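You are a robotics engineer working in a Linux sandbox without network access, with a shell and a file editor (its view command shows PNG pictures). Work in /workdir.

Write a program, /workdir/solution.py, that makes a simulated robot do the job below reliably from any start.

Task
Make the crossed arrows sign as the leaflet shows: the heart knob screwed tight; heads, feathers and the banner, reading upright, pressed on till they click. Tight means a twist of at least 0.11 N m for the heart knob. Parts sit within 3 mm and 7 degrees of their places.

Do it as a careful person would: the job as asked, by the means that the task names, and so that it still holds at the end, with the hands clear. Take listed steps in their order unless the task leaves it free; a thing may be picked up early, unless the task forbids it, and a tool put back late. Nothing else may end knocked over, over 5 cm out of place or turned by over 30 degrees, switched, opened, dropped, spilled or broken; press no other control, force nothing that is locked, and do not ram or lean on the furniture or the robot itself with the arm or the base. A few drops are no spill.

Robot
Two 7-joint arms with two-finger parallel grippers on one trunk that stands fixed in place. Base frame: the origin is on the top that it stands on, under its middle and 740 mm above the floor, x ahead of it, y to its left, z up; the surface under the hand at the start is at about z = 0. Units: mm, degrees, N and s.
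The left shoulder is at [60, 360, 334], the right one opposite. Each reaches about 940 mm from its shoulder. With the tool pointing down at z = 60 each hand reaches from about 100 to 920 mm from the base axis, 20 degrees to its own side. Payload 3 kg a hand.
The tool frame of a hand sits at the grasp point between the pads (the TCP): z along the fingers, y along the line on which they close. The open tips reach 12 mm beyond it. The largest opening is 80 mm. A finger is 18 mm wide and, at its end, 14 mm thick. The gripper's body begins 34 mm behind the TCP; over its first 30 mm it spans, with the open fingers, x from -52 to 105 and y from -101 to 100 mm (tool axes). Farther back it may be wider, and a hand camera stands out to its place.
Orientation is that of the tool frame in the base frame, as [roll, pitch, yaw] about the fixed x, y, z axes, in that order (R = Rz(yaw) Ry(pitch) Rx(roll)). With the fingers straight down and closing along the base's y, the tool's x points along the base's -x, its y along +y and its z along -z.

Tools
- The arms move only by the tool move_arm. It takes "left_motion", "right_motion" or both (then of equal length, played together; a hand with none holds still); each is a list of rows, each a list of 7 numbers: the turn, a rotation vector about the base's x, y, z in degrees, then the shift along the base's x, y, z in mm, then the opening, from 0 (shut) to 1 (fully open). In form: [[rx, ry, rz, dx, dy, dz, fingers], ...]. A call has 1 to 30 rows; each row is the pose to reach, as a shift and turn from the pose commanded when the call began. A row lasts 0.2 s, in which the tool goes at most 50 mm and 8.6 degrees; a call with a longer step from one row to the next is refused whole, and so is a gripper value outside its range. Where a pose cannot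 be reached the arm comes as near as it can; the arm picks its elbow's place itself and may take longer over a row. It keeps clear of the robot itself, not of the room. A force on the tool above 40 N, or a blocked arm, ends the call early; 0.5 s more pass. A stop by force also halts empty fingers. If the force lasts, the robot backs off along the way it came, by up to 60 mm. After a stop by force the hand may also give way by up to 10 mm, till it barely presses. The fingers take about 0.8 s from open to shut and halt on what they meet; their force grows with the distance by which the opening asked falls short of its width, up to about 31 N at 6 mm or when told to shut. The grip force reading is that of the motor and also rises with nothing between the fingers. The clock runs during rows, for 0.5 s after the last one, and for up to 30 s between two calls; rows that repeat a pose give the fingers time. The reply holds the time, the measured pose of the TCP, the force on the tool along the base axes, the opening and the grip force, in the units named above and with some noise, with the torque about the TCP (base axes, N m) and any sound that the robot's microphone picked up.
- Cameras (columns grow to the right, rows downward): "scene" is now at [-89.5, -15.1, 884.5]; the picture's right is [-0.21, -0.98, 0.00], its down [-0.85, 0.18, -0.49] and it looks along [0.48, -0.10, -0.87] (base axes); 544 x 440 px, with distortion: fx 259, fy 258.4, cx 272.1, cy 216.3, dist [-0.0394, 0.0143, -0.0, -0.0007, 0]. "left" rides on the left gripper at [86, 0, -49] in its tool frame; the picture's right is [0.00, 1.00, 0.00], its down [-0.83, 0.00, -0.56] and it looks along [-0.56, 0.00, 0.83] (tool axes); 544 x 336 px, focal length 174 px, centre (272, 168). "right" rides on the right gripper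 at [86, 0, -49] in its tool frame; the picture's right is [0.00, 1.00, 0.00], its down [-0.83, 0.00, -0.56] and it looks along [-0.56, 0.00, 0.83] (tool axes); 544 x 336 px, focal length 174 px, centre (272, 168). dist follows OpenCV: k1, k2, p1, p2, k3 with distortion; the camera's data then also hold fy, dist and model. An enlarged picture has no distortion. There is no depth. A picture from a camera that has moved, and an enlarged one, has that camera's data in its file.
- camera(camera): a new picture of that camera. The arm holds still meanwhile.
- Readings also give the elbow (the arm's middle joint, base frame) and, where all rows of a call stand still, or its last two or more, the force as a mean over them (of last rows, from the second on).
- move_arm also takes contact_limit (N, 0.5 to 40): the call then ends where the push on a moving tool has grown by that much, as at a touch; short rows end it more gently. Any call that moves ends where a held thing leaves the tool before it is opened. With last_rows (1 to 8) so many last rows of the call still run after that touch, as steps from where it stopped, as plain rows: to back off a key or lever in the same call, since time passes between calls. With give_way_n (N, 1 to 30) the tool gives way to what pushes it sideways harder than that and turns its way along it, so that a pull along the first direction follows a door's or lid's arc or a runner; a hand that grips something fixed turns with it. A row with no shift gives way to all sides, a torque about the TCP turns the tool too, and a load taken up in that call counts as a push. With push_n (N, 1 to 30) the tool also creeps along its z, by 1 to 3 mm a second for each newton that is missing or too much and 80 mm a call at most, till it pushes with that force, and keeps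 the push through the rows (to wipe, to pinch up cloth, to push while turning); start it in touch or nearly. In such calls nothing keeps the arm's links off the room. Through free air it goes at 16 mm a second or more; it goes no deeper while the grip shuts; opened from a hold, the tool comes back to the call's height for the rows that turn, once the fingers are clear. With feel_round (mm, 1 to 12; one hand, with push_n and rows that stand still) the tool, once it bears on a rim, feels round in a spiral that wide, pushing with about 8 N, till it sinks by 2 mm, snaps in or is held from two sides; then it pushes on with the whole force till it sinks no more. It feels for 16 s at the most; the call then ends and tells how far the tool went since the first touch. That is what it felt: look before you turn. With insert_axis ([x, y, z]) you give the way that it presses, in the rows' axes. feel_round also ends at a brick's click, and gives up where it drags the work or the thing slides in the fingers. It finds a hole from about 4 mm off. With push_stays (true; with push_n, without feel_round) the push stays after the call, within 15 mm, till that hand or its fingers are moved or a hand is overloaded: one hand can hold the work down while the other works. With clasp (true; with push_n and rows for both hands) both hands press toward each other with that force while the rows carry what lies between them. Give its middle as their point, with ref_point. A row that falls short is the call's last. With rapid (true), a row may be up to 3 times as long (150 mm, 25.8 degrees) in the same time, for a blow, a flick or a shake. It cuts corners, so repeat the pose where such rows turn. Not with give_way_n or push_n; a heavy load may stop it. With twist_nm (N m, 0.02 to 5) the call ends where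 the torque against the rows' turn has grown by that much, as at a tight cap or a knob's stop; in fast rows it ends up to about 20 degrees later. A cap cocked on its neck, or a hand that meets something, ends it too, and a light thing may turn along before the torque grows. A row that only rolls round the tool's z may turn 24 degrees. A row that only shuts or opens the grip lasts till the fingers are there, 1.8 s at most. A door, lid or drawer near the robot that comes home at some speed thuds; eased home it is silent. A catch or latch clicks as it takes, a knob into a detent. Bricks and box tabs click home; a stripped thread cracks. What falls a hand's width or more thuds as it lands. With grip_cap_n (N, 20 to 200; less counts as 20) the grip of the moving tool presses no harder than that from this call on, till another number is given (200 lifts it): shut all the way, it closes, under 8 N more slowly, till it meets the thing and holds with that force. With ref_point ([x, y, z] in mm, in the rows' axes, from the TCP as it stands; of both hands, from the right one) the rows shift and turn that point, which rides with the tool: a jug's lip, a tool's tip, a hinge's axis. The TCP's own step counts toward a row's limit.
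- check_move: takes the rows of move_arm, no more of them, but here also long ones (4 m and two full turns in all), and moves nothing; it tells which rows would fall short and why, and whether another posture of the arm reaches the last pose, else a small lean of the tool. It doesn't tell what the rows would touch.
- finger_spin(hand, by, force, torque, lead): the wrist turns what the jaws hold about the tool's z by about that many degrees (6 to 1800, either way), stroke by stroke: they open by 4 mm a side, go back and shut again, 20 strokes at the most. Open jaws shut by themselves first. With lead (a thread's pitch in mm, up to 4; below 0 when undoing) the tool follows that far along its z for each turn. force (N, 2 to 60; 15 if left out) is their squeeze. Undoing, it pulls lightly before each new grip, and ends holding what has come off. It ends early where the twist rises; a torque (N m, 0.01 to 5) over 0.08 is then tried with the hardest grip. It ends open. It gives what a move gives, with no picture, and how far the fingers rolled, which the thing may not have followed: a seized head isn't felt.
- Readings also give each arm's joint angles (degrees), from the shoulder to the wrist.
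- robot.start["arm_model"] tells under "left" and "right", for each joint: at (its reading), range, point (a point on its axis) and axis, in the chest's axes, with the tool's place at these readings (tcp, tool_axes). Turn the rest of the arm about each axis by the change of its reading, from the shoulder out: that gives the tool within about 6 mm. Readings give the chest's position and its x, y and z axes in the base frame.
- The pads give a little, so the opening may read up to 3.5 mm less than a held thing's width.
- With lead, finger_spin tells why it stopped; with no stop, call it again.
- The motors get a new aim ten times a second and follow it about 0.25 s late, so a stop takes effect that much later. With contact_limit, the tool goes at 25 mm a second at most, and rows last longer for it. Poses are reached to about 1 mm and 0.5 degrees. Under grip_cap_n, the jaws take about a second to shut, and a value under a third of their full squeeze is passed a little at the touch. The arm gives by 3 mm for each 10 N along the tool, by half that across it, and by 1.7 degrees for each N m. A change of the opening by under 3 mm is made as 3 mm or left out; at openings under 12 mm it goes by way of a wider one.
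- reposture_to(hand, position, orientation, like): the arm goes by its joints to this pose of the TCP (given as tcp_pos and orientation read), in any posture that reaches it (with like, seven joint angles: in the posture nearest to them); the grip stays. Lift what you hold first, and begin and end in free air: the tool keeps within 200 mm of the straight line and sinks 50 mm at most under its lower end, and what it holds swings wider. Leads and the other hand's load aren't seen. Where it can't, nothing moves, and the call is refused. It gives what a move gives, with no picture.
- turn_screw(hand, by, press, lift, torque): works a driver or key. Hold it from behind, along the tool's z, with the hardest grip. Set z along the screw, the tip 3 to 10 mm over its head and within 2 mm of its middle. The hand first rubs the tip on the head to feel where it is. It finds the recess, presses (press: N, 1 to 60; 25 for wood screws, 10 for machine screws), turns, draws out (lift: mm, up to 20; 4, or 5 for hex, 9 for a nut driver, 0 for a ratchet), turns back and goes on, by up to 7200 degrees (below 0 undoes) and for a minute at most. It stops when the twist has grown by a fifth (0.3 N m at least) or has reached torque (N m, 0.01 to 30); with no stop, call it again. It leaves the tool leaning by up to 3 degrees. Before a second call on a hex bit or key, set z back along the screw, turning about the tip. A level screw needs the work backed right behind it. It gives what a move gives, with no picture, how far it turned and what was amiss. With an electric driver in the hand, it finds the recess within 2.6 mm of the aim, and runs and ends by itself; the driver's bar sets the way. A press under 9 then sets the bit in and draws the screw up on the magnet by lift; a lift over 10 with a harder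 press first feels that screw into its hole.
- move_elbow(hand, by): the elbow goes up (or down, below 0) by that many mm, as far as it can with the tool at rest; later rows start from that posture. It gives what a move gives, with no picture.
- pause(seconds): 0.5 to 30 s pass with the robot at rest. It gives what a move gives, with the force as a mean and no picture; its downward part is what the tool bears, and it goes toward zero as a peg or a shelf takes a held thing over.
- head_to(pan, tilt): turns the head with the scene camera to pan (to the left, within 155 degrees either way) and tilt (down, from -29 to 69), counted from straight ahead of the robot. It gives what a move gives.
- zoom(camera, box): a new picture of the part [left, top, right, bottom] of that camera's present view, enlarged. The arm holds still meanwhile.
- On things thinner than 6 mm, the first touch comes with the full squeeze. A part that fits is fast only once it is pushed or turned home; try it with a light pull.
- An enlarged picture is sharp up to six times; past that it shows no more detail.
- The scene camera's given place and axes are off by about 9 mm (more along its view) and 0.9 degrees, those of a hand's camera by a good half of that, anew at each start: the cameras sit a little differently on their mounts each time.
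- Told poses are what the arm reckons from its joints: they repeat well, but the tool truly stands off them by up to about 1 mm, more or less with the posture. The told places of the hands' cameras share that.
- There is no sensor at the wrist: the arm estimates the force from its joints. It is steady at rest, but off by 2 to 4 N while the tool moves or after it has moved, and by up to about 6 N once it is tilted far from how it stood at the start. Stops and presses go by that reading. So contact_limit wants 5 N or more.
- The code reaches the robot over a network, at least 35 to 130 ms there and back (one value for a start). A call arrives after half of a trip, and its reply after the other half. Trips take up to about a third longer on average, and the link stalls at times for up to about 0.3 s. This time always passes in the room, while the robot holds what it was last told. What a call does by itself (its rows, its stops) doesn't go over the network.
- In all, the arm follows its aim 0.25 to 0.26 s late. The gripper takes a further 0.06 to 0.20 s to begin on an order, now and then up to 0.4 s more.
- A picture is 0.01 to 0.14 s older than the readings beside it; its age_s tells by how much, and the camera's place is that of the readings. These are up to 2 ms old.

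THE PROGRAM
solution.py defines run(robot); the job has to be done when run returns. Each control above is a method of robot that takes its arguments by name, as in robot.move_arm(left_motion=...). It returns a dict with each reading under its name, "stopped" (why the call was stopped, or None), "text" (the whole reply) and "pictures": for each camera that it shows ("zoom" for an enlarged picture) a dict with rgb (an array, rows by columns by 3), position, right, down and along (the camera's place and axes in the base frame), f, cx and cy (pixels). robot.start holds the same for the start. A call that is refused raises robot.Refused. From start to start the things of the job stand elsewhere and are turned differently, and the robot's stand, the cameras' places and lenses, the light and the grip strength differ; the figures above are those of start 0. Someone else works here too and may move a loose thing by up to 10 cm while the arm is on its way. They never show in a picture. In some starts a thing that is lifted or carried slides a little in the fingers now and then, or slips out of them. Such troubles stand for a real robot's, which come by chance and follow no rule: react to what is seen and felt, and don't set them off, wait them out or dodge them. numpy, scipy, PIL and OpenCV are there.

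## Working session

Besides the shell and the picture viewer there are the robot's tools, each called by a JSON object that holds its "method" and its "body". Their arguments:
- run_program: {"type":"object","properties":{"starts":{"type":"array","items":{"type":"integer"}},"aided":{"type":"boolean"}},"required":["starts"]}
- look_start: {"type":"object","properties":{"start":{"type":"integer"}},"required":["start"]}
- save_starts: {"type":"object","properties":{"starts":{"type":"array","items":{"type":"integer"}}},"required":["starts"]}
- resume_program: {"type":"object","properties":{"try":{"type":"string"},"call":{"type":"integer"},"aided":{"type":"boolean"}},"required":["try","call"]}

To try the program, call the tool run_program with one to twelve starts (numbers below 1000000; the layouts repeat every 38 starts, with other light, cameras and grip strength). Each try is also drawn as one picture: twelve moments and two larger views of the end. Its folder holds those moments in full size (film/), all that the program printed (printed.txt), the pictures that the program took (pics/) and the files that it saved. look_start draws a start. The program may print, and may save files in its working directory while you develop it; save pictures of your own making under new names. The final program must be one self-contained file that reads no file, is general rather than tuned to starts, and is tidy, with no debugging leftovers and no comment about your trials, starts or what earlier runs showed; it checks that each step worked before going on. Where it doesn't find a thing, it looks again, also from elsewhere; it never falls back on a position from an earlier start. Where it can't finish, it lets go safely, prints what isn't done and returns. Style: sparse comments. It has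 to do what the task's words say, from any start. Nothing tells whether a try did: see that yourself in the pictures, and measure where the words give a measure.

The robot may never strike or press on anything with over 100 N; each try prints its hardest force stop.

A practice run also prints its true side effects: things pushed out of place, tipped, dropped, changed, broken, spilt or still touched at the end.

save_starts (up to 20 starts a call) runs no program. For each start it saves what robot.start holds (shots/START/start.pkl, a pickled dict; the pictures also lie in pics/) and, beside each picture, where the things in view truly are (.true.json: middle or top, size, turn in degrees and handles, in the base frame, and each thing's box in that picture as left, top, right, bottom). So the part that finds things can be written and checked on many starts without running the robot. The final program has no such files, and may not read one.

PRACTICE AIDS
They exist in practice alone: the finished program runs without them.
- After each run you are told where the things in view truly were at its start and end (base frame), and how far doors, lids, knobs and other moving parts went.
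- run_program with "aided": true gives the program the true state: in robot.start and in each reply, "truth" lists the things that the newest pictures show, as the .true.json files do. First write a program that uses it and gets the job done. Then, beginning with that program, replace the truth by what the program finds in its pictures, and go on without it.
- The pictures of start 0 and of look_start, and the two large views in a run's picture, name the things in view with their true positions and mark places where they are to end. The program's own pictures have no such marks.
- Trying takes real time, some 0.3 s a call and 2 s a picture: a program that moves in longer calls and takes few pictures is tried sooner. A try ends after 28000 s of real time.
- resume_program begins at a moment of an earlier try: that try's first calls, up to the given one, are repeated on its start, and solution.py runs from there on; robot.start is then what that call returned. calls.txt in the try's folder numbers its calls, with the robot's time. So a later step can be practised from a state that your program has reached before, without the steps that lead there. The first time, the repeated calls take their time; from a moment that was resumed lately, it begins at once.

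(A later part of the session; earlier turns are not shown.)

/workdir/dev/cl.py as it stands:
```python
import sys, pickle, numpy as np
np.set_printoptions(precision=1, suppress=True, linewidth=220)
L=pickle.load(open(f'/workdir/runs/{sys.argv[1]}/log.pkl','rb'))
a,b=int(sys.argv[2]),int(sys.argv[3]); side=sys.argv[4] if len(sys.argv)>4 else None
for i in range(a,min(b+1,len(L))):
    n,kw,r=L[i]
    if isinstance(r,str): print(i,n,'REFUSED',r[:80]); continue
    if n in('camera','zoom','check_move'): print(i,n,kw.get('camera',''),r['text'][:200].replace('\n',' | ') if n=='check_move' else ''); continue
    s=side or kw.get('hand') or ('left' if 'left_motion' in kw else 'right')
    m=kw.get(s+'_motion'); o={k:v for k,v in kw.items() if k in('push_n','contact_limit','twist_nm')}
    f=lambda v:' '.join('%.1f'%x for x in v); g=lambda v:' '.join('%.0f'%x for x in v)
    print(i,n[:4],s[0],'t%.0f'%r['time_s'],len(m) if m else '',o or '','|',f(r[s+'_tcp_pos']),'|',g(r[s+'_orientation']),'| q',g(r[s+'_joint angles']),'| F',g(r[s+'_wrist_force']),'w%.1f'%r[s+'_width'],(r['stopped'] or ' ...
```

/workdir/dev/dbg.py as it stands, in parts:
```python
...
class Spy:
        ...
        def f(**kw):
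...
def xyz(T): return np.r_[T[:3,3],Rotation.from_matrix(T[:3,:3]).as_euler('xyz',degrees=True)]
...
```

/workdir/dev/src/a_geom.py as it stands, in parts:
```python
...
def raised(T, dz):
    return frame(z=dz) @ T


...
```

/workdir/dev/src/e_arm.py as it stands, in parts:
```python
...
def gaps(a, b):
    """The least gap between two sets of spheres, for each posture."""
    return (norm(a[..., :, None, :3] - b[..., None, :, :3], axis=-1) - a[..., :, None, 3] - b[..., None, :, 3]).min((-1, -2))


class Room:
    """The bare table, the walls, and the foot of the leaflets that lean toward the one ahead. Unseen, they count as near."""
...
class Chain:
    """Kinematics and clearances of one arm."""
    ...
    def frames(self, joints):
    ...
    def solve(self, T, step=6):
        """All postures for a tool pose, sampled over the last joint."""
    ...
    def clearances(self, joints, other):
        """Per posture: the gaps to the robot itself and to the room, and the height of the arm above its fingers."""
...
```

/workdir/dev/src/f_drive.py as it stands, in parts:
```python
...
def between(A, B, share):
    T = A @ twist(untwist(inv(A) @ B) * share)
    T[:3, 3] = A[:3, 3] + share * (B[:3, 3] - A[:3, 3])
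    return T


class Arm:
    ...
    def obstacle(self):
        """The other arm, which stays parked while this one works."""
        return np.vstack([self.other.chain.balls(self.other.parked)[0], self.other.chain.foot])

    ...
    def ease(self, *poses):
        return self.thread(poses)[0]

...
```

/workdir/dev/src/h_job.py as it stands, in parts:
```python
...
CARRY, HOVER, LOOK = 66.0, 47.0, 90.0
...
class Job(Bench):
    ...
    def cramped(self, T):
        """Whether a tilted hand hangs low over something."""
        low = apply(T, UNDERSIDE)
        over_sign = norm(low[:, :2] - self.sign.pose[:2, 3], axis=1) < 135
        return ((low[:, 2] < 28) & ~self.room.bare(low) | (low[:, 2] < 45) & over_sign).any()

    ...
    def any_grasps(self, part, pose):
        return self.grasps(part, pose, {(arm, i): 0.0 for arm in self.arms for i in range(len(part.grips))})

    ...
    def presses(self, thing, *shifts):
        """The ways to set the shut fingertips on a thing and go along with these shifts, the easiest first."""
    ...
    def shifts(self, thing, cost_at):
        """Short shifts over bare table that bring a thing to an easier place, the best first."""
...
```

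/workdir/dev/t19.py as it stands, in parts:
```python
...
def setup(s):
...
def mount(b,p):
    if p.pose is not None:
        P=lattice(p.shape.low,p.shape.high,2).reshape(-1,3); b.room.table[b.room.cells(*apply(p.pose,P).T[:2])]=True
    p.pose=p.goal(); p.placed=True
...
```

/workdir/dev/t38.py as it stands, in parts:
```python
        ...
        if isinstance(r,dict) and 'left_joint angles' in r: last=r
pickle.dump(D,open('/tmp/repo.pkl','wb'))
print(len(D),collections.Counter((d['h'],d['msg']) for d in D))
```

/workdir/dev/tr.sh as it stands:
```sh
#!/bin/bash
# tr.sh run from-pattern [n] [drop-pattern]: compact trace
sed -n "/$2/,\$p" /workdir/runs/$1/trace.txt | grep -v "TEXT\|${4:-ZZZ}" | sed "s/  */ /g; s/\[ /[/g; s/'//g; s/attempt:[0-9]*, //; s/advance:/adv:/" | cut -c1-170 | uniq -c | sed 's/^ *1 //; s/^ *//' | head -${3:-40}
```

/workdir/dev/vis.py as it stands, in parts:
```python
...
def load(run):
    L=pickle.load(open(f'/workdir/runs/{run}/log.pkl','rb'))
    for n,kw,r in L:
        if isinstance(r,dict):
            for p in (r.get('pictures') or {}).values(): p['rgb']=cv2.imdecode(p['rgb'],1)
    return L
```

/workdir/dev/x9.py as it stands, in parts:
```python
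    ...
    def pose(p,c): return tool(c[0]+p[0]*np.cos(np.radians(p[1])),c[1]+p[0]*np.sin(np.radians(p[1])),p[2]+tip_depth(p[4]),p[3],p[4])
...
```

```bash
cd /workdir/dev; cat > t39.py <<'E'
from vis import *
np.set_printoptions(precision=0,suppress=True,linewidth=220)
D=pickle.load(open('/tmp/repo.pkl','rb')); seen=set()
for ok in (True,False):
  for d in D:
    if d['own'].min()<10 or d['ok']!=ok or d['h']!='left' or d['pos'][1]>-280: continue
    k=(d['run'],tuple((d['q1'][:6]/12).round()))
    if k in seen: continue
    seen.add(k); F=d['F']; f=lambda v:' '.join('%4.0f'%x for x in v)
    print('ok ' if ok else 'REF',d['run'][1:].replace('start',''),'|',f(d['q1']),'| from',f(F[0,7]),'to',f(F[-1,7]),'| wrist',f(F[-1,4]),'| elb',f(F[-1,3]),'| qo',f(d['qo'][:3]))
E
python3 t39.py | awk '/^ok/{if(a++<16)print} /^REF/{if(b++%2==0 && b<40)print}'
```

```text
ok  27_0 |   53   52   28   77    1   75   49 | from  510   74  335 to  196 -294  115 | wrist  272 -257  323 | elb  207  102  469 | qo   -8   -9  -57
ok  27_0 |   42   50   34   87   12   50  -13 | from  196 -294  115 to  238 -337  135 | wrist  303 -215  313 | elb  240  133  484 | qo   -8   -9  -56
ok  27_0 |   37   51   45   98  -30   41  -53 | from  238 -337  135 to  196 -313  106 | wrist  239 -195  292 | elb  250  145  489 | qo   -8   -9  -56
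ok  27_0 |   45   47   25   79   -4   63  -91 | from  196 -313  106 to  343 -292  148 | wrist  364 -209  356 | elb  235  136  494 | qo   -8   -9  -56
ok  27_0 |   42   41   37  108  -27   28  -22 | from  343 -292  148 to  192 -298  114 | wrist  217 -163  292 | elb  219  151  528 | qo   -8   -9  -56
ok  27_0 |   45   39   24  102  -10   28  -79 | from  192 -298  114 to  321 -293  127 | wrist  303 -155  304 | elb  220  155  531 | qo   -8   -9  -56
ok  27_0 |   33   52   51   97  -30   52  -82 | from  321 -293  127 to  189 -294  114 | wrist  245 -200  311 | elb  261  151  485 | qo   -8   -9  -56
ok  27_0 |   44   30   25   98   -6   45  -82 | from  189 -294  114 to  341 -285  232 | wrist  318 -161  418 | elb  197  181  570 | qo   -8   -9  -56
ok  27_0 |   41   29   33   91   -6   39  -68 | from  200 -325  114 to  315 -353  337 | wrist  292 -184  484 | elb  192  185  576 | qo   -8   -9  -57
ok  27_0 |   41   43   39  104  -19   37  -59 | from  315 -353  337 to  191 -297  115 | wrist  225 -179  303 | elb  225  149  520 | qo   -8   -9  -56
ok  27_0 |   54   43   20   98    1   37  -76 | from  217 -314   82 to  238 -303   83 | wrist  249 -191  278 | elb  195  121  510 | qo   -8   -9  -56
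ok  27_0 |   50   43   21  100    1   37  -80 | from  238 -303   83 to  280 -281   82 | wrist  286 -170  278 | elb  212  134  514 | qo   -8   -9  -56
ok  28_0 |   24   53   52  112  -51   17 -192 | from  543  129  233 to  194 -295  115 | wrist  253 -126  252 | elb  292  187  485 | qo  -58   -5   -8
ok  28_22 |   42   48   32  100  -37   12 -179 | from  396   28  121 to  265 -349  115 | wrist  274 -170  251 | elb  240  138  492 | qo  -62   -5   -4
ok  30_38 |   43   45   37  102  -10   34  -68 | from  508   64  317 to  193 -309  106 | wrist  230 -183  290 | elb  225  141  512 | qo  -60   -5   -6
ok  30_38 |   31   56   44   90  -21   49  -88 | from  197 -313   82 to  287 -290   82 | wrist  333 -185  276 | elb  283  158  462 | qo  -60   -5   -6
REF 27_0 |   62   50   14   77   11   76   43 | from  510   74  335 to  194 -294  115 | wrist  263 -260  326 | elb  178   92  478 | qo   -8   -9  -57
REF 27_0 |   57   41   22  100   -0   37  -71 | from  238 -337  135 to  196 -313  106 | wrist  213 -198  298 | elb  179  122  523 | qo   -8   -9  -56
REF 27_0 |   43   47   38   99  -20   38  -59 | from  238 -337  135 to  196 -313  106 | wrist  231 -195  294 | elb  227  137  504 | qo   -8   -9  -56
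REF 27_0 |   64   47   16   82   -0   62 -128 | from  343 -292  148 to  198 -320  114 | wrist  227 -257  328 | elb  166   95  492 | qo   -8   -9  -56
REF 27_0 |   46   55   41   81  -23   65 -116 | from  343 -292  148 to  198 -320  114 | wrist  245 -254  324 | elb  226  111  466 | qo   -8   -9  -56
REF 27_0 |   69   34    9  109    9   26  -46 | from  343 -292  148 to  193 -299  114 | wrist  181 -170  298 | elb  135  127  551 | qo   -8   -9  -56
REF 27_0 |   77   34    1  108   18   27  -52 | from  343 -292  148 to  193 -299  114 | wrist  173 -173  300 | elb  113  122  551 | qo   -8   -9  -56
REF 27_0 |   56   40   23   98   -0   47 -100 | from  321 -293  127 to  189 -294  114 | wrist  219 -204  318 | elb  181  126  528 | qo   -8   -9  -56
REF 27_0 |   40   47   43   97  -20   49  -88 | from  321 -293  127 to  189 -294  114 | wrist  236 -200  313 | elb  236  143  504 | qo   -8   -9  -56
REF 27_0 |   55   38   24  104   -0   35  -71 | from  315 -353  337 to  190 -297  114 | wrist  208 -182  306 | elb  178  134  538 | qo   -8   -9  -56
REF 27_18 |   71   66    0   46   -0   68   22 | from  246  -42  122 to  324 -393  116 | wrist  295 -310  323 | elb  167   56  388 | qo  -60   -5   -6
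REF 27_18 |   80   68  -20   45   20   70   16 | from  368 -268  114 to  324 -393  116 | wrist  286 -313  323 | elb  146   49  383 | qo  -60   -5   -6
REF 27_18 |   76   60  -11   48    6   45  -11 | from  368 -268  114 to  371 -462  243 | wrist  295 -305  385 | elb  154   60  422 | qo  -60   -5   -6
REF 27_22 |   55   53   27   75  -25   58  -52 | from  397   28  122 to  270 -353  116 | wrist  263 -265  323 | elb  200   96  464 | qo  -54   -5  -12
REF 27_22 |   64   50   13   75  -12   56  -58 | from  351 -222  117 to  270 -353  116 | wrist  254 -267  323 | elb  172   87  474 | qo  -54   -5  -12
REF 28_0 |   25   57   53  107  -53   21 -191 | from  546  104  232 to  199 -320  115 | wrist  257 -151  251 | elb  297  177  465 | qo  -57   -5   -9
REF 30_38 |   65   38   13  102   19   36  -86 | from  508   64  317 to  192 -308  106 | wrist  205 -192  299 | elb  154  119  533 | qo  -60   -5   -6
REF 30_38 |   75   37    2  101   29   38  -92 | from  508   64  317 to  192 -308  106 | wrist  198 -197  302 | elb  126  111  535 | qo  -60   -5   -6
REF 30_52 |   56   58   29   67  -28   62  -73 | from  374  -25  133 to  266 -373  116 | wrist  260 -285  323 | elb  198   84  442 | qo  -59   -5   -7
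REF 30_52 |   56   59   30   64  -29   63 -163 | from  445 -222  298 to  263 -380  116 | wrist  258 -292  323 | elb  196   80  433 | qo  -59   -5   -7
```

```bash
cd /workdir/dev; cat > t39.py <<'E'
from vis import *
np.set_printoptions(precision=0,suppress=True,linewidth=220)
D=[d for d in pickle.load(open('/tmp/repo.pkl','rb')) if d['own'].min()>8 and gaps(d['B'][-1,8:-3],d['O'])<260]
ok=np.array([d['ok'] for d in D]); print(len(D),ok.sum())
mine={'elb':slice(8,16),'fore':slice(16,22),'l6':slice(22,25),'l7':slice(25,27),'hand':slice(27,-3)}
oth={'l1':slice(0,4),'l2':slice(4,8),'l3':slice(8,12),'l4':slice(12,16),'l5':slice(16,22),'rest':slice(22,-9)}
for m,a in mine.items():
    out=[]
    for o,b in oth.items():
        g=np.array([gaps(d['B'][-1,a],d['O'][b]) for d in D]); t=g[ok].min()
        out.append('%s %4.0f/%4.0f:%3d'%(o,t,np.sort(g[ok])[2],(g[~ok]<t).sum()))
    print('%5s'%m,' | '.join(out))
def seg(a,b,c,d):
    P=np.linspace(a,b,25); Q=np.linspace(c,d,25); return norm(P[:,None]-Q[None],axis=-1).min()
R=[]
for i,j in [(3,4),(4,4),(4,6),(6,6),(6,7),(4,7)]:
    for k,l in [(0,0),(0,2),(0,3),(3,4)]:
        g=np.array([seg(d['F'][-1,i],d['F'][-1,j],d['FO'][k],d['FO'][l]) for d in D]); t=g[ok].min(); R.append(((g[~ok]<t).sum(),i,j,k,l,t))
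print(sorted(R)[::-1][:6])
print('REF far:')
for d in D:
    w=norm(d['F'][-1,4]-d['FO'][0])
    if not d['ok'] and w>250: print(d['run'],d['h'],d['q0'],d['q1'],d['F'][0,7],d['pos'],d['F'][-1,4],round(w),d['qo'][:4])
E
python3 t39.py | cut -c1-230 | awk '!s[substr($0,1,80)]++' | head -24
```

```text
292 154
  elb l1  235/ 292:  7 | l2  248/ 257: 92 | l3  277/ 301: 83 | l4  269/ 356:  0 | l5  345/ 391:  0 | rest  334/ 393:  0
 fore l1   54/ 128:  0 | l2  117/ 131:107 | l3  226/ 257: 54 | l4  246/ 317:  0 | l5  310/ 350:  0 | rest  196/ 272:  0
   l6 l1   49/ 113:  0 | l2   47/  74: 32 | l3  181/ 197:  5 | l4  259/ 270:  5 | l5  241/ 262:  5 | rest  104/ 194:  0
   l7 l1   66/  70:  0 | l2   52/  71:  3 | l3  193/ 198:  0 | l4  262/ 312:  0 | l5  275/ 325:  1 | rest  175/ 248:  0
 hand l1   43/  47:  7 | l2   58/  77:  0 | l3  211/ 215:  0 | l4  297/ 337:  0 | l5  279/ 329:  1 | rest  178/ 239:  0
[(np.int64(95), 4, 4, 0, 3, np.float64(236.34290729843724)), (np.int64(95), 4, 4, 0, 2, np.float64(236.34290729843724)), (np.int64(95), 4, 4, 0, 0, np.float64(236.34290729843724)), (np.int64(95), 3, 4, 0, 3, np.float64(236.3429072
REF far:
027_start18 left [ 54.  41.  13.  94. -21.  44. -38.] [ 53.  73.  44.  43. -44.  75.  34.] [ 368. -268.  114.] [ 324. -393.  116.] [ 313. -305.  323.] 258 [-60.  -5.  -6. 124.]
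027_start18 left [ 65.  40. -21.  70.  14.  58. -16.] [ 53.  73.  44.  43. -44.  75.  34.] [ 563. -246.  308.] [ 324. -393.  116.] [ 313. -305.  323.] 258 [-60.  -5.  -6. 124.]
028_start0 left [  13.    7.   19.  126.  -29.   48. -101.] [  25.   57.   53.  107.  -53.   21. -191.] [546. 104. 232.] [ 199. -320.  115.] [ 257. -151.  251.] 299 [-57.  -5.  -9. 124.]
028_start0 left [  13.    7.   19.  126.  -29.   48. -101.] [  29.   53.   48.  108.  -43.   17. -197.] [546. 104. 232.] [ 199. -320.  115.] [ 249. -149.  252.] 295 [-57.  -5.  -9. 124.]
028_start0 left [  19.   24.   36.  102.  -38.   43. -152.] [  20.   64.   60.  105.  -65.   27. -185.] [ 522. -173.  300.] [ 199. -320.  115.] [ 266. -153.  250.] 304 [-57.  -5.  -9. 124.]
030_start66 left [ 21.   6.   6. 102.  -1.  71.  -3.] [68. 54. -0. 59. -0. 67.  8.] [592.  95. 384.] [ 345. -364.  170.] [ 313. -282.  377.] 268 [-61.  -5.  -5. 124.]
030_start66 left [ 21.   6.   6. 102.  -1.  71.  -3.] [ 59.  56.  17.  58. -15.  68.  14.] [592.  95. 384.] [ 345. -364.  170.] [ 322. -279.  377.] 277 [-61.  -5.  -5. 124.]
030_start66 left [ 21.   6.   6. 102.  -1.  71.  -3.] [ 78.  56. -17.  58.  15.  68.   2.] [592.  95. 384.] [ 345. -364.  170.] [ 305. -286.  377.] 259 [-61.  -5.  -5. 124.]
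```

```bash
cd /workdir; echo --- 44;  dev/tr.sh 030_start44 "== heart" 400 "on sign\|saw\|fit" | tail -16; echo --- 45; dev/tr.sh 030_start45 "== heart" 400 "fit\|held\|SOUND" | awk 'NR<14 || /STOP|Setback|twist|==/' | cut -c1-140| head -44
```

```text
--- 44
== heart knob call 148
grip heart knob right 5 42.7 [0.2 0.6 0.3 -0. 0.1 -0.1] [0. 0.9 -0.6]
STOP 168 reposture_to stopped (right hand): the held thing left the tool; the commanded pose is now the measured one
Setback: the right arm was stopped (stopped (right hand): the held thing left the tool; the commanded pose is now the measured one).
at 168 [adv:1718, attach:1530, line_up:1478, carry:898, swing_level:920, swing:863]
Setback: something is in the way beside the heart knob.
at 205 [adv:1715, take:1406]
Setback: something is in the way beside the heart knob.
at 220 [adv:1715, take:1406]
Setback: something is in the way beside the heart knob.
at 241 [adv:1715, take:1406]
Setback: something is in the way beside the heart knob.
at 258 [adv:1715, take:1406]
Setback: something is in the way beside the heart knob.
at 273 [adv:1715, take:1406]
--- 45
== heart knob call 121
saw heart knob [433.5 -753.8 0. 0. 0. -163.9] 0.99 1.0
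grip heart knob right 15 42.3 [0.2 0.2 -0.6 0.1 -0.1 -0.2] [0.7 -0.5 1.4]
off [2.2 -2.7 15.3 0.1 0.9 -0.2]
off [0.5 -0.1 -0. -0.1 -0.3 0.2]
short 0.15 [-0.8 -0.2 1.2] [0.3 -0.4 0.3 0.2 -0.1 -0.2]
turn [-0.1 0.2 37.7 -0.2 0.1 -57.7] [-0. 0.1 -0.2] 
knob [-0.1 1. -0.3 -0. -0. 0.6] 0.99
turn [0.9 1.2 37.4 -0.5 -0.1 122.2] [0.1 0. -0. ] 
knob [-1. 1.3 -1.4 0. 0. 1. ] 0.96
turn [-0.5 -0.3 37. -0.1 -0.1 -57.6] [-0. 0.2 -0.1] 
knob [0.6 0.7 -1.3 -0. -0. 0.6] 0.99
turn [0.9 -0.6 37. -0. 0. -82.9] [-0.1 0. 0.1] stopped in row 5 (right hand): the force
STOP 194 move_arm stopped in row 2 (right hand): the force on the tool passed its limit at 60 N (the readings are from after the stop); the 
twist [0. -0. -0. 0.] [-0.3 -1.6 38. 0.1 0.1 -83.2]
STOP 206 move_arm stopped in row 2 (right hand): the force on the tool passed its limit at 48 N (the readings are from after the stop); the 
twist [0.1 0.1 0.1 0.1] [0.8 0.5 36.9 0. 0.3 -89.7]
STOP 219 move_arm stopped in row 2 (right hand): the force on the tool passed its limit at 48 N (the readings are from after the stop); the 
twist [0. 0. 0. 0.] [0.7 0.1 36.7 -0.3 -0.1 -98. ]
STOP 230 move_arm stopped in row 2 (right hand): the force on the tool passed its limit at 73 N (the readings are from after the stop); the 
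STOP 231 pause stopped (right hand): the force on the tool passed its limit at 48 N (the readings are from after the stop); the commanded po
twist [0. -0.1 0.1 -0. ] [-0. -0. 36.6 -0.2 0.1 -101.5]
Setback: the right arm cannot move that way.
STOP 335 move_arm stopped in row 6 (right hand): the force on the tool passed its limit at 49 N (the readings are from after the stop); the 
STOP 338 pause stopped (right hand): the force on the tool passed its limit at 41 N (the readings are from after the stop); the commanded po
twist [0. -0. -0. 0.] [-0.4 0.8 33.1 0.4 0.4 -74.4]
STOP 347 move_arm stopped in row 2 (right hand): the force on the tool passed its limit at 60 N (the readings are from after the stop); the 
STOP 348 pause stopped (right hand): the force on the tool passed its limit at 52 N (the readings are from after the stop); the commanded po
STOP 349 pause stopped (right hand): the force on the tool passed its limit at 55 N (the readings are from after the stop); the commanded po
STOP 350 pause stopped (right hand): the force on the tool passed its limit at 50 N (the readings are from after the stop); the commanded po
twist [0.1 0. -0.1 -0.1] [0.5 -1.5 33. 0.4 0.4 -102.6]
STOP 352 move_arm stopped in row 1 (right hand): the force on the tool passed its limit at 55 N (the readings are from after the stop); the 
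STOP 354 move_arm stopped in row 1 (right hand): the force on the tool passed its limit at 53 N (the readings are from after the stop); the 
STOP 355 move_arm stopped in row 1 (right hand): the force on the tool passed its limit at 48 N (the readings are from after the stop); the 
STOP 364 move_arm stopped in row 2 (right hand): the force on the tool passed its limit at 56 N (the readings are from after the stop); the 
STOP 365 pause stopped (right hand): the force on the tool passed its limit at 46 N (the readings are from after the stop); the commanded po
STOP 366 pause stopped (right hand): the force on the tool passed its limit at 47 N (the readings are from after the stop); the commanded po
STOP 367 pause stopped (right hand): the force on the tool passed its limit at 45 N (the readings are from after the stop); the commanded po
twist [-0.2 -0.2 -0. -0.1] [0.4 -0.1 33.1 0.1 0.3 -105.2]
STOP 375 move_arm stopped in row 2 (right hand): the force on the tool passed its limit at 54 N (the readings are from after the stop); the 
STOP 376 pause stopped (right hand): the force on the tool passed its limit at 58 N (the readings are from after the stop); the commanded po
STOP 377 pause stopped (right hand): the force on the tool passed its limit at 57 N (the readings are from after the stop); the commanded po
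STOP 378 pause stopped (right hand): the force on the tool passed its limit at 56 N (the readings are from after the stop); the commanded po
twist [0.2 -0. 0. 0. ] [0.5 -1.1 32.8 0.4 0.4 -111.7]
```

```bash
cd /workdir; echo --- 66; dev/tr.sh 030_start66 "== heart" 600 "fit\|held\|SOUND\|saw\|knob \[\|REFUSED" | cut -c1-130| awk '/turn/{if(++n>14 && n%6)next} {print}' | head -64
```

```text
--- 66
== heart knob call 136
grip heart knob right 15 42.5 [-0.1 0.3 -0.3 0. -0.1 0.2] [-0.4 0.2 2.6]
off [0.8 -1.1 18.5 0. 0.4 0.8]
off [0.6 0.2 -0.1 -0.2 -0.1 0.1]
short 0.09 [-0.7 1.2 1.8] [0.1 0.4 0.4 0. -0.1 -0.1]
turn [0.1 0.3 37.4 -0.1 0.1 -87.9] [0.2 0.1 0.2] 
turn [0.4 -0.3 36.5 -0.2 -0.2 92.2] [0.4 -0.2 0.2] 
turn [-0.6 0.2 36.2 -0.1 -0.3 -87.7] [0.2 0.1 0.1] 
turn [-0.1 -0. 34.2 -0.1 -0.1 92.5] [0.2 -0.3 0.1] 
turn [-0.2 0.5 31.8 -0.1 0.1 -87.4] [0.2 0.2 -0.2] 
turn [0.4 -0.3 30.8 -0.1 0.1 92.7] [0.3 -0.1 0.1] 
turn [-0.7 0.8 31.2 -0.1 -0. -86.8] [0.1 0.1 0.2] 
turn [0.3 0.4 32.2 0.1 0. -155.7] [0.3 -0. 0.2] stopped in row 12 (right hand): the torq
STOP 244 move_arm stopped in row 3 (right hand): the force on the tool passed its limit at 54 N (the readings are from after the s
twist [0.3 0.3 0.3 0.3] [0.4 -0.8 29.6 0.4 0.4 -156.1]
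== white head call 256
grip white head right 0 43.6 [-0.2 -0.1 -0.1 0.2 0. 0. ] [0. 1.4 1.5]
off [2.6 -0.9 18.3 0.4 0. 0.2]
off [-0.3 0.3 -0.4 -0.1 0. 0.3]
short 1.0 [-0.5 -1.1 5.9] [-0. 0.5 -0.5 0.1 0. 0.2]
push [0.4 -0.7 27.7] [-0.7 0.2 3.5 -0.1 -0.2 0.2]
== brown head call 308
grip brown head right 0 43.6 [0.4 0.2 -0.2 0.1 -0.2 0.2] [0. 0.3 2.9]
off [2.8 0.6 17.5 0.1 0.2 -0.2]
off [0.3 -0.3 0.3 -0. 0.2 -0.1]
short 0.59 [2.1 -0.6 2.1] [-0.1 -0.1 -0.1 0. 0.2 0.1]
push [-4.4 -0.2 28.5] [-1.7 -0.1 4.5 0.1 -0.3 0.2]
== white feather call 351
Setback: the left arm found no way.
at 379 [adv:1706, calibrate:1193, travel:883]
grip white feather right 5 43.2 [0.3 -0.3 0. 0.1 0.1 -0.3] [0.5 -1.4 3.2]
off [0.2 -0.1 18.5 -0.1 0.1 -0.3]
off [-0.6 0.2 0.1 -0.1 0.3 -0.3]
short 1.19 [-2.1 -0.7 7.1] [-0.1 -0.1 -0.7 -0.1 0. 0.1]
push [-0.5 2.1 29.2] [0.3 -0.7 2.1 -0. 0. 0.2]
== brown feather call 426
grip brown feather right 5 43.2 [-0.1 0.5 -0.1 -0. -0.2 0.1] [-1.4 0.3 2.1]
off [-0.4 1. 18.5 0.2 -0.2 -0.5]
off [0.4 0.3 0. -0.2 -0.2 0. ]
short -0.07 [-0.9 0.3 1.9] [-0.1 -0.2 0.6 -0.2 0.1 -0. ]
push [-0.2 2.6 27.7] [-0.6 0.3 3.9 -0.4 0.3 -0. ]
== banner call 465
grip banner right 0 27.0 [0.1 -0.5 -0.2 -0.1 0.2 -0.1] [-0.5 1.4 1.8]
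grip banner right 0 27.0 [-0.1 -0.3 0.3 -0.1 0.2 -0.1] [-0.4 -0.4 1.5]
grip banner right 0 27.0 [-0.6 -0.5 -0.1 0.1 0. -0. ] [0.1 -0.1 2. ]
grip banner right 0 27.0 [-0.1 0. 0.2 0.1 0. -0.1] [0.4 0. 2.2]
grip banner right 0 27.0 [-0.8 -0.7 -0.2 0.1 0. -0.1] [0.3 0. 2.7]
grip banner right 0 27.0 [0.2 -0.5 0. 0.1 0. -0.2] [-0.6 2. 2. ]
grip banner right 0 27.0 [-0.5 -0.1 -0.5 0.1 0. -0.1] [0. -0.5 0.7]
grip banner right 0 27.0 [-0.2 0.3 -0.1 0.1 -0.1 -0.1] [-0.1 -2.1 2.9]
grip banner right 0 27.0 [-0.5 -0.1 0.1 0.1 -0.1 -0.1] [-0.9 -0.9 2. ]
grip banner right 0 27.0 [-0.1 -0.3 0.2 0.1 -0.1 -0.1] [1.9 -0.8 2.8]
grip banner right 0 27.0 [0.1 -0.2 0. -0.1 -0.1 -0.1] [-0.2 0.1 1.7]
grip banner right 0 27.0 [0. -0.2 0.2 -0.2 -0.1 -0.1] [-1.6 -1.4 2.7]
grip banner right 0 27.0 [0.1 -0.4 -0.4 -0.2 -0.1 -0.1] [-1.9 -1.2 1.6]
grip banner right 0 27.0 [-0.1 -0.3 -0.1 -0.1 -0.1 -0.1] [-0.5 -0.4 1.1]
grip banner right 0 27.0 [-0.5 -0.2 -0.7 0.2 0.1 -0.1] [-1.2 -0.1 3.6]
grip banner right 0 27.0 [-0.3 -0.4 -1. 0.2 0.1 -0.1] [-0.3 -0.3 3.2]
grip banner right 0 27.0 [-0. -0. -0.6 -0.1 0.1 -0.1] [-0.9 0.2 1.9]
grip banner right 0 27.0 [-0.3 -0.2 -0.4 -0.1 0.1 -0.1] [-1.1 0. 2.3]
grip banner right 0 27.0 [-0.5 -0.2 -0.4 -0.1 0. -0.1] [-1.5 -0.2 4.5]
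grip banner right 0 27.0 [0.6 -0.3 -0.2 -0.1 0. -0.1] [-1.4 -1.5 0.6]
grip banner right 0 27.0 [-0.2 -0.1 -0.4 -0.1 0. -0.1] [-1.3 -0.3 2.3]
grip banner right 0 27.0 [-0. -0.1 -0.1 -0.1 0. -0.1] [-1.5 -1. 2.5]
```

```bash
cd /workdir; python3 dev/cl.py 030_start45 168 208 | grep -v "camera\|zoom\|check_move" | cut -c1-175; echo; python3 dev/cl.py 030_start66 150 250 | grep "push_n\|paus"| cut -c1-175; echo; python3 dev/cl.py 030_start38 150 330 | grep "twist_nm\|paus"| cut -c1-175 | head -5
```

```text
168 move r t195 14  | 324.7 -474.6 65.6 | 180 0 77 | q 76 29 -77 167 79 29 27 | F 1 -0 -0 w78.4  
169 move r t198 14  | 322.7 -474.0 64.0 | 180 -0 167 | q 68 17 -72 168 68 18 -57 | F 0 0 1 w78.4  
171 move r t200 2  | 322.9 -474.0 64.0 | 180 -0 166 | q 68 17 -72 168 68 18 -57 | F 1 0 1 w42.3  
173 move r t207 30 {'push_n': 10, 'twist_nm': 0.35} | 326.3 -464.6 63.4 | 180 -0 -13 | q 79 31 -76 167 82 30 117 | F 3 -3 12 w42.3  
175 move r t209 3  | 325.2 -463.7 64.4 | 180 -0 -13 | q 80 31 -77 167 82 30 117 | F -1 -0 -2 w42.3  
176 move r t211 2  | 325.3 -463.9 64.3 | 180 -0 -13 | q 79 31 -77 167 82 30 117 | F -0 -0 0 w78.0  
178 move r t215 14  | 325.2 -463.8 64.6 | -180 -0 77 | q 75 21 -75 168 73 22 31 | F 0 0 1 w78.0  
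179 move r t218 14  | 325.6 -463.5 64.2 | -180 0 167 | q 60 8 -65 171 54 9 -45 | F 0 -0 1 w78.0  
181 move r t220 2  | 325.5 -463.6 64.1 | -180 0 167 | q 60 8 -65 171 54 9 -45 | F 0 -0 1 w42.0  
183 move r t227 30 {'push_n': 10, 'twist_nm': 0.35} | 322.5 -473.4 63.0 | 180 0 -13 | q 75 28 -76 167 79 27 116 | F -1 4 8 w42.3  
185 move r t229 3  | 322.2 -473.4 63.8 | 180 0 -13 | q 75 28 -76 167 78 27 117 | F 0 0 -0 w42.3  
186 move r t231 2  | 321.9 -474.2 63.9 | -180 0 -13 | q 75 28 -76 167 78 27 117 | F 0 0 0 w78.0  
188 move r t235 14  | 322.5 -474.5 64.3 | 180 -0 77 | q 67 15 -72 169 66 16 33 | F 1 -2 0 w78.0  
189 move r t238 14  | 322.6 -474.2 63.4 | -180 -0 167 | q 49 6 -60 172 41 7 -39 | F -0 -0 0 w78.0  
191 move r t240 2  | 322.7 -474.2 63.4 | -180 -0 167 | q 49 6 -59 172 42 7 -39 | F -0 -0 1 w42.3  
193 move r t242 30 {'push_n': 10, 'twist_nm': 0.35} | 320.5 -473.7 63.0 | 180 0 142 | q 51 6 -60 172 48 7 -18 | F 2 -0 -2 w42.3 stopped in row 5 (right hand): the force on the
194 move r t243 6 {'push_n': 18} | 320.0 -473.5 62.9 | 180 0 141 | q 50 6 -59 172 48 7 -18 | F -0 2 5 w42.3 stopped in row 2 (right hand): the force on the to 
195 paus r t244   | 318.9 -473.0 64.0 | 180 0 141 | q 53 6 -63 173 45 7 -16 | F 1 -0 -6 w42.3  
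196 paus r t245   | 318.9 -473.0 64.0 | 180 0 141 | q 53 6 -63 172 45 7 -16 | F 1 -1 -6 w42.3  
197 paus r t246   | 318.9 -473.0 64.0 | 180 0 141 | q 53 6 -63 172 45 7 -16 | F 1 -0 -6 w42.3  
198 move r t248 2  | 318.7 -472.8 63.7 | 180 0 141 | q 52 6 -62 172 45 7 -16 | F 1 0 -1 w78.0  
200 move r t252 14  | 319.9 -473.1 64.2 | -180 -0 -129 | q 46 3 -60 174 31 5 -96 | F 1 -0 0 w78.0  
201 move r t255 14  | 320.6 -473.1 64.3 | -180 -0 -38 | q 41 3 -56 174 29 5 -185 | F 0 -1 -1 w78.0  
203 move r t257 2  | 320.7 -473.1 64.4 | -180 -0 -39 | q 41 3 -55 174 29 5 -185 | F 0 -0 -1 w42.0  
205 move r t258 30 {'push_n': 10, 'twist_nm': 0.35} | 320.6 -473.4 63.0 | -180 -0 -45 | q 38 4 -50 173 36 5 -183 | F -4 0 9 w42.3 stopped in row 3 (right hand): the force on t
206 move r t259 6 {'push_n': 18} | 320.6 -473.4 62.9 | -180 -0 -45 | q 37 4 -50 173 36 5 -183 | F -2 0 5 w42.3 stopped in row 2 (right hand): the force on the to 
207 paus r t260   | 320.6 -473.4 62.9 | -180 -0 -45 | q 37 4 -50 173 36 5 -183 | F -3 1 7 w42.3  
208 paus r t261   | 320.6 -473.5 62.9 | -180 -0 -45 | q 37 4 -49 173 36 5 -183 | F -3 1 8 w42.3  

177 move r t213 20 {'push_n': 10, 'twist_nm': 0.35} | 333.5 -420.3 64.4 | -180 0 38 | q 91 36 -78 168 84 35 75 | F -1 2 10 w42.5  
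187 move r t233 30 {'push_n': 10, 'twist_nm': 0.35} | 327.0 -413.0 62.5 | -180 -0 39 | q 91 29 -78 169 83 29 75 | F -2 -0 10 w42.5  
197 move r t253 30 {'push_n': 10, 'twist_nm': 0.35} | 332.5 -420.5 62.2 | 180 0 39 | q 88 29 -76 168 81 28 75 | F -2 2 5 w42.5  
205 move r t271 30 {'push_n': 10, 'twist_nm': 0.35} | 326.0 -412.6 60.2 | -180 -0 39 | q 86 22 -74 169 79 22 76 | F -1 -2 1 w42.5  
213 move r t289 30 {'push_n': 10, 'twist_nm': 0.35} | 332.8 -419.9 57.8 | -180 0 39 | q 77 18 -68 168 75 18 77 | F -1 2 8 w42.5  
223 move r t310 30 {'push_n': 10, 'twist_nm': 0.35} | 326.7 -412.6 56.8 | 180 0 39 | q 65 10 -57 171 66 9 83 | F -2 1 14 w42.5  
233 move r t329 30 {'push_n': 10, 'twist_nm': 0.35} | 332.4 -419.5 57.2 | -180 0 40 | q 75 17 -66 168 73 16 77 | F -1 6 11 w42.5  
243 move r t345 30 {'push_n': 10, 'twist_nm': 0.35} | 327.2 -420.3 58.2 | -180 0 151 | q 46 5 -44 173 49 5 -17 | F 0 -2 1 w42.5 stopped in row 12 (right hand): the torque grew
244 move r t347 6 {'push_n': 18} | 327.0 -420.7 55.6 | -180 0 150 | q 41 6 -37 172 57 4 -23 | F -3 -1 5 w42.5 stopped in row 3 (right hand): the force on the to 
245 paus r t348   | 327.0 -420.7 55.6 | -180 0 150 | q 41 6 -37 172 57 4 -23 | F -4 -1 8 w42.5  
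246 paus r t349   | 327.1 -420.7 55.6 | -180 0 150 | q 41 6 -37 172 57 4 -23 | F -2 -2 4 w42.5  
247 paus r t350   | 327.1 -420.6 55.6 | -180 0 150 | q 41 7 -37 172 57 4 -23 | F -4 -1 8 w42.5  

156 move r t194 30 {'push_n': 10, 'twist_nm': 0.35} | 326.3 -37.3 62.9 | 180 0 80 | q 103 21 -44 149 44 21 119 | F -3 -5 10 w42.4  
166 move r t213 30 {'push_n': 10, 'twist_nm': 0.35} | 336.4 -37.9 62.0 | -180 -0 80 | q 101 22 -43 148 45 22 117 | F -1 2 10 w42.4  
176 move r t232 30 {'push_n': 10, 'twist_nm': 0.35} | 327.1 -35.6 61.4 | -180 0 80 | q 103 22 -44 148 45 22 118 | F 0 3 7 w42.6  
188 move r t254 30 {'push_n': 10, 'twist_nm': 0.35} | 336.0 -39.0 61.1 | 180 0 80 | q 101 22 -43 148 45 21 117 | F -2 2 10 w42.6  
198 move r t274 30 {'push_n': 10, 'twist_nm': 0.35} | 327.1 -37.8 60.0 | -180 0 80 | q 102 22 -43 148 45 21 118 | F 3 -0 9 w42.6  
```

```bash
cd /workdir; python3 dev/cl.py 030_start45 332 352 | grep -v "camera\|zoom\|check_move" | cut -c1-150; python3 - <<'E'
import pickle,numpy as np,glob
np.set_printoptions(precision=0,suppress=True,linewidth=200)
L=pickle.load(open('/workdir/runs/030_start45/log.pkl','rb'))
print(L[0][2]['arm_model']['right']['range'])
print(L[349][2]['stopped'])
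Q=[];N=[]
for f in glob.glob('/workdir/runs/030_*/log.pkl'):
  for n,kw,r in pickle.load(open(f,'rb'))[1:]:
    if isinstance(r,dict) and n in('move_arm','pause','reposture_to'):
        h=kw.get('hand') or ('left' if 'left_motion' in kw else 'right')
        if 'passed its limit' in (r['stopped'] or ''): Q.append(r[h+'_joint angles'])
        elif r[h+'_wrist_force'][2]>7: N.append(r[h+'_joint angles'])
for X in (Q,N): X=np.array(X); print(len(X)); print(np.percentile(X,[0,10,50,90,100],axis=0))
E
dev/tr.sh 030_start45 "== heart" 900 "fit\|held\|SOUND\|STOP" | grep -B8 "== white head" | cut -c1-130;  dev/tr.sh 030_start45 "== white head" 900 "fit\|held\|SOUND\|saw\|off" | cut -c1-110
```

```text
332 move r t457 2  | 320.6 -471.1 59.9 | 180 0 -175 | q 32 5 -42 172 43 5 -59 | F 2 -1 -1 w42.0  
334 move r t459 30 {'push_n': 10, 'twist_nm': 0.35} | 318.4 -470.3 59.0 | 180 0 154 | q 36 6 -44 172 50 5 -32 | F -1 -0 0 w42.3 stopped in row 7 (righ
335 move r t461 6 {'push_n': 18} | 318.6 -470.0 58.9 | 180 1 152 | q 35 6 -43 172 52 5 -31 | F 2 -1 0 w42.3 stopped in row 6 (right hand): the force o
336 paus r t462   | 318.4 -469.9 59.1 | 180 0 152 | q 35 6 -44 172 50 5 -30 | F 1 0 0 w42.3  
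337 paus r t463   | 318.4 -470.0 59.0 | -180 0 152 | q 36 6 -44 172 50 5 -30 | F 0 -2 2 w42.3  
338 paus r t464   | 318.3 -469.9 59.1 | 180 0 152 | q 36 6 -44 172 50 5 -30 | F 0 0 1 w42.3 stopped (right hand): the force on the tool passed 
339 move r t465 2  | 318.3 -470.0 59.1 | 180 1 152 | q 35 6 -43 172 51 5 -30 | F 0 -0 0 w78.0  
341 move r t469 14  | 317.9 -470.1 59.0 | -180 0 -119 | q 13 4 -26 174 35 3 -109 | F 2 -1 0 w78.0  
342 move r t472 14  | 317.5 -470.3 59.5 | -180 0 -29 | q 20 4 -33 174 36 4 -200 | F 0 0 -1 w78.0  
344 move r t474 2  | 317.7 -470.2 59.3 | -180 0 -29 | q 20 4 -33 174 36 4 -199 | F 1 0 -1 w42.3  
346 move r t476 30 {'push_n': 10, 'twist_nm': 0.35} | 315.5 -468.2 59.0 | -180 -0 -56 | q 23 4 -34 174 41 3 -176 | F 4 1 1 w42.3 stopped in row 6 (rig
347 move r t477 6 {'push_n': 18} | 315.0 -468.2 59.0 | -180 -0 -56 | q 24 4 -34 174 40 3 -175 | F 2 -1 0 w42.3 stopped in row 2 (right hand): the forc
348 paus r t477   | 314.7 -468.3 59.0 | -180 -0 -56 | q 24 4 -34 174 40 3 -174 | F 1 0 -1 w42.3 stopped (right hand): the force on the tool passed 
349 paus r t478   | 314.4 -468.6 59.0 | 180 -1 -56 | q 24 4 -34 174 40 3 -174 | F -3 -3 10 w42.3 stopped (right hand): the force on the tool passed 
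350 paus r t478   | 314.2 -468.7 59.0 | 180 -1 -57 | q 24 4 -34 174 40 3 -174 | F -4 -3 9 w42.3 stopped (right hand): the force on the tool passed 
352 move r t480 3  | 313.8 -468.9 58.9 | 180 -1 -57 | q 24 4 -34 174 40 3 -174 | F -13 2 35 w42.3 stopped in row 1 (right hand): the force on the to 
[[-164.0, 164.0], [-99.0, 99.0], [-164.0, 164.0], [6.0, 174.0], [-164.0, 164.0], [-33.0, 179.0], [-209.0, 119.0]]
stopped (right hand): the force on the tool passed its limit at 55 N (the readings are from after the stop); the commanded pose is now the measured one
49
[[   8.    4.  -60.  169.   35.    2. -187.]
 [   9.    4.  -52.  172.   39.    3. -186.]
 [  28.    4.  -39.  173.   42.    4. -173.]
 [  42.    7.  -19.  174.   56.    6.  -31.]
 [  51.   10.  -18.  174.   65.    8.  -18.]]
109
[[-120.  -30.  -79.  121. -132.  -27. -188.]
 [ -22.    9.  -74.  141.  -21.    2. -166.]
 [  40.   20.  -29.  158.   30.   14.  -16.]
 [  99.   31.   38.  169.   86.   28.  116.]
 [ 130.   54.  116.  174.  136.   52.  119.]]
knob [-4.2 4.3 6.3 0. -0. 1.4] 1.0
turn [4.5 4.9 24.5 -0.4 0.1 136.9] [0.1 0.4 0.1] stopped in row 24 (right hand): the torq
twist [0. -0. -0. 0.] [0. 0.9 24.8 -0.4 0.1 136.9]
knob [3.3 -1.8 -0.4 -0. 0. -5.4] 0.55
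Setback: the knob is not where it was left.
at 445 [adv:1693, retake:1609, screw:1631, regrip:1676]
turn [-0. 0. 35.5 0.1 0.3 131.4] [-0.2 0.5 0. ] stopped in row 3 (right hand): the torqu
twist [0.5 0.4 0.3 0.2] [-0.5 -0. 34.7 -0.1 0.3 121.8]
== white head call 474
== white head call 474
grip white head right 0 43.4 [-0.2 -0.1 0. -0.2 -0.1 0. ] [0.5 0.4 0.2]
short 8.81 [0.4 -0.1 0.2] [-0. 0.1 -8.3 0.2 -0. -0.1]
nudge [-1.3 -3.3 14. ] [-0.1 -0. -8.2 0.2 -0.2 -0.1]
short 8.91 [-1.1 -0.9 1.9] [-0.5 -1.1 -8.4 0.2 -0. -0.1]
nudge [-2.5 -3.6 12.5] [-0.6 -1.1 -8.4 0.2 -0.1 -0.1]
short 0.91 [-0.1 -1.2 5.9] [-1.9 -0.5 -0.3 0.1 -0.1 -0. ]
push [-1.2 -2.3 30. ] [-1.7 -0.2 2.3 0.3 -0.4 -0. ]
== brown head call 540
grip brown head right 5 43.4 [-0.2 -0.3 0.6 -0.1 0. -0. ] [1. 0.2 0.7]
short 0.92 [0. -0.2 3.5] [0. -0.1 -0.4 -0.2 0.1 -0.1]
push [0.7 -0.3 27.7] [0.3 0.1 3.9 0.1 0.1 -0. ]
== white feather call 580
grip white feather right 0 43.0 [-0. -0.2 -0.1 -0.1 0.2 -0.1] [-0.1 0.1 0.4]
short 1.65 [-0.4 0.7 5.2] [0. -0.4 -1.2 0.2 0. -0.1]
push [-1.4 4.3 28. ] [-0.1 -0.3 0.8 0.2 0.1 -0. ]
== brown feather call 628
grip brown feather right 5 43.0 [0.2 0.1 0.1 -0. -0.2 0.1] [-0.1 -0.3 1.3]
short 0.66 [0.9 -0.2 1.8] [-0.1 -0. -0.2 -0.1 -0.1 -0.1]
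push [-6.8 2.8 29.9] [-0.4 0. 2.7 -0. -0.4 -0.1]
== banner call 672
grip banner right 0 26.9 [0. 0.4 0.5 -0. 0.1 -0.2] [0. 0.3 1.4]
short 1.03 [0.3 -0.6 2.7] [-0.3 0. -0.5 -0.1 -0.1 0.2]
push [-7. 6.8 30.6] [-0.6 -0.4 1.4 -0. -0.1 0.2]
```

```bash
cd /workdir/dev; cat > t40.py <<'E'
from vis import *
M={}; J=[]
for f in sorted(glob.glob('/workdir/runs/030_*/log.pkl')):
  L=pickle.load(open(f,'rb')); C={h:Chain(h,L[0][2],Room()) for h in('left','right')}; prev=None
  for i,(n,kw,r) in enumerate(L[1:],1):
    if isinstance(r,dict) and n in('move_arm','pause','reposture_to'):
        h=kw.get('hand') or ('left' if 'left_motion' in kw else 'right')
        q=np.array(r[h+'_joint angles']); F=C[h].frames(q)[0]; z=F[:7,:3,2]; Jm=np.r_[np.cross(z,F[7,:3,3]-F[:7,:3,3]).T/300,z.T]; sv=np.linalg.svd(Jm)[1][-1]
        if 'passed its limit' in (r['stopped'] or ''): J.append((1,sv))
        elif r[h+'_wrist_force'][2]>7: J.append((0,sv))
        if n=='reposture_to' and abs(r[h+'_orientation'][1])<3 and r[h+'_tcp_pos'][2]>60: M.setdefault(f[14:25]+h[0],[]).append(r[h+'_moment'][2])
        if r.get('heard'): print(f[14:25],i,n[:4],kw.get('push_n'),r['heard'],end=' ; ')
print()
for k,v in M.items(): print(k,len(v),'%.2f %.2f %.2f'%(np.mean(v),np.std(v),np.std(np.diff(v))/1.41),end=' | ')
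J=np.array(J); print(); 
for k in (0,1): print(k,np.percentile(J[J[:,0]==k,1],[0,10,25,50,90,100]).round(3)*10)
E
python3 t40.py; grep -h "twist" ../runs/030_start{38,65,79}/trace.txt; for s in 38 65 79; do grep "turn" ../runs/030_start$s/trace.txt | sed 's/.*\] \[//; s/\].*//' | awk '{printf "%s ", $3}'; echo; done
```

```text
030_start38 357 move 30 snap ; 030_start38 402 move 30 snap ; 030_start38 444 move 30 snap ; 030_start38 486 move 30 snap ; 030_start38 530 move 30 snap ; 030_start45 531 move 30 snap ; 030_start45 569 move 30 snap ; 030_start45 619 move 30 snap ; 030_start45 663 move 30 snap ; 030_start45 704 move 30 snap ; 030_start66 299 move 30 snap ; 030_start66 338 move 30 snap ; 030_start66 417 move 30 snap ; 030_start66 454 move None snap ; 
030_start38r 36 0.04 0.07 0.07 | 030_start38l 17 0.07 0.06 0.06 | 030_start44r 21 0.00 0.06 0.05 | 030_start44l 37 0.02 0.10 0.09 | 030_start45r 49 0.02 0.07 0.07 | 030_start45l 1 -0.12 0.00 nan | 030_start52r 1 0.03 0.00 nan | 030_start52l 12 -0.12 0.06 0.07 | 030_start60r 1 -0.06 0.00 nan | 030_start60l 11 -0.09 0.08 0.09 | 030_start65r 18 0.02 0.07 0.08 | 030_start65l 13 0.06 0.07 0.08 | 030_start66r 117 0.04 0.09 0.09 | 030_start66l 10 0.08 0.06 0.05 | 030_start79r 13 0.01 0.07 0.08 | 030_start79l 2 0.00 0.02 0.00 | 
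0 [0.32 0.7  1.37 1.84 3.11 4.19]
1 [0.31 0.33 0.35 0.37 0.55 0.78]
    twist [0.7 0.5 0.4 0.3] [-0.6  0.8 30.   0.1  0.6  3.5]
    twist [0.5 0.3 0.3 0.3] [-0.6 -0.5 29.1  0.4  0.4  5.6]
    twist [0.6 0.5 0.3 0.3] [ 0.   0.5 32.3  0.2  0.2  0.8]
0. 0. 0. 0.1 0.1 -0. -0.1 0.1 0.1 0.2 0.1 0.3 0.2 
0.1 0.1 0.1 0. -0. 0.1 0.1 0. -0. -0.1 0. -0. -0.1 
0. -0.1 0. 0. 0.1 0.1 -0.1 0.1 -0. 0.1 -0. 0.1 -0.1 
numpy/_core/_methods.py:222: RuntimeWarning: Degrees of freedom <= 0 for slice
  ret = _var(a, axis=axis, dtype=dtype, out=out, ddof=ddof,
numpy/_core/_methods.py:180: RuntimeWarning: invalid value encountered in divide
  arrmean = um.true_divide(arrmean, div, out=arrmean,
numpy/_core/_methods.py:214: RuntimeWarning: invalid value encountered in scalar divide
  ret = ret.dtype.type(ret / rcount)
```

```bash
cd /workdir/dev; cat > t41.py <<'E'
from t19 import *
b,T=setup(3)
for p in b.parts[:3]: mount(b,p)
p=b.parts[3]; print(xyz(p.pose))
t=time.time(); print('presses',[(round(c,1),k[0].side,k[1:]) for c,k,_ in b.presses(p)][:8],time.time()-t)
cost=lambda pose: min([cost for cost, *_ in b.any_grasps(p, pose)] + [np.inf])
t=time.time(); S=b.shifts(p,cost); print([xyz(s)[:2] for s in S],time.time()-t)
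for s in S[:4]: print(xyz(s)[:2],cost(s@p.pose),[(round(c,1),k[0].side,k[1:]) for c,k,_ in b.presses(p,between(np.eye(4),s,.5),s)][:3])
for i,g in enumerate(p.grips):
    P=p.pose@g.pose
    for a in b.arms:
        q=a.chain.solve(P)
        if len(q):
            own=a.chain.clearances(q,a.obstacle())[0].max()
            if own>-12: print(i,a.side,g.tilt,round(norm(P[:2,3]-b.arms[0].base)),round(own),b.cramped(P),a.ease(P),a.ease(P,raised(P,40),raised(P,LOOK)))
E
python3 t41.py
```

```text
[ 142. -459.    0.    0.    0.   42.]
presses [] 0.9096288681030273
[array([ 22.5 , -38.97]), array([ -0., -45.]), array([ 15.  , -25.98]), array([ -0., -70.]), array([ 35.  , -60.62]), array([ -0., -30.]), array([ 60.62, -35.  ]), array([-35.  , -60.62]), array([-15.  , -25.98]), array([-22.5 , -38.97]), array([ 38.97, -22.5 ]), array([70.,  0.]), array([-38.97, -22.5 ]), array([-60.62, -35.  ]), array([-25.98, -15.  ]), array([ 25.98, -15.  ])] 19.980791568756104
[ 22.5  -38.97] 3.617484481237734 []
[ -0. -45.] 3.93778873148672 []
[ 15.   -25.98] 4.816763812075447 []
[ -0. -70.] 3.4128547740716866 []
13 right -10 129 -9 False inf inf
14 right -20 129 2 False 7.867367581810574 inf
24 right -20 130 -10 False inf inf
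27 right 30 130 -11 False inf inf
```

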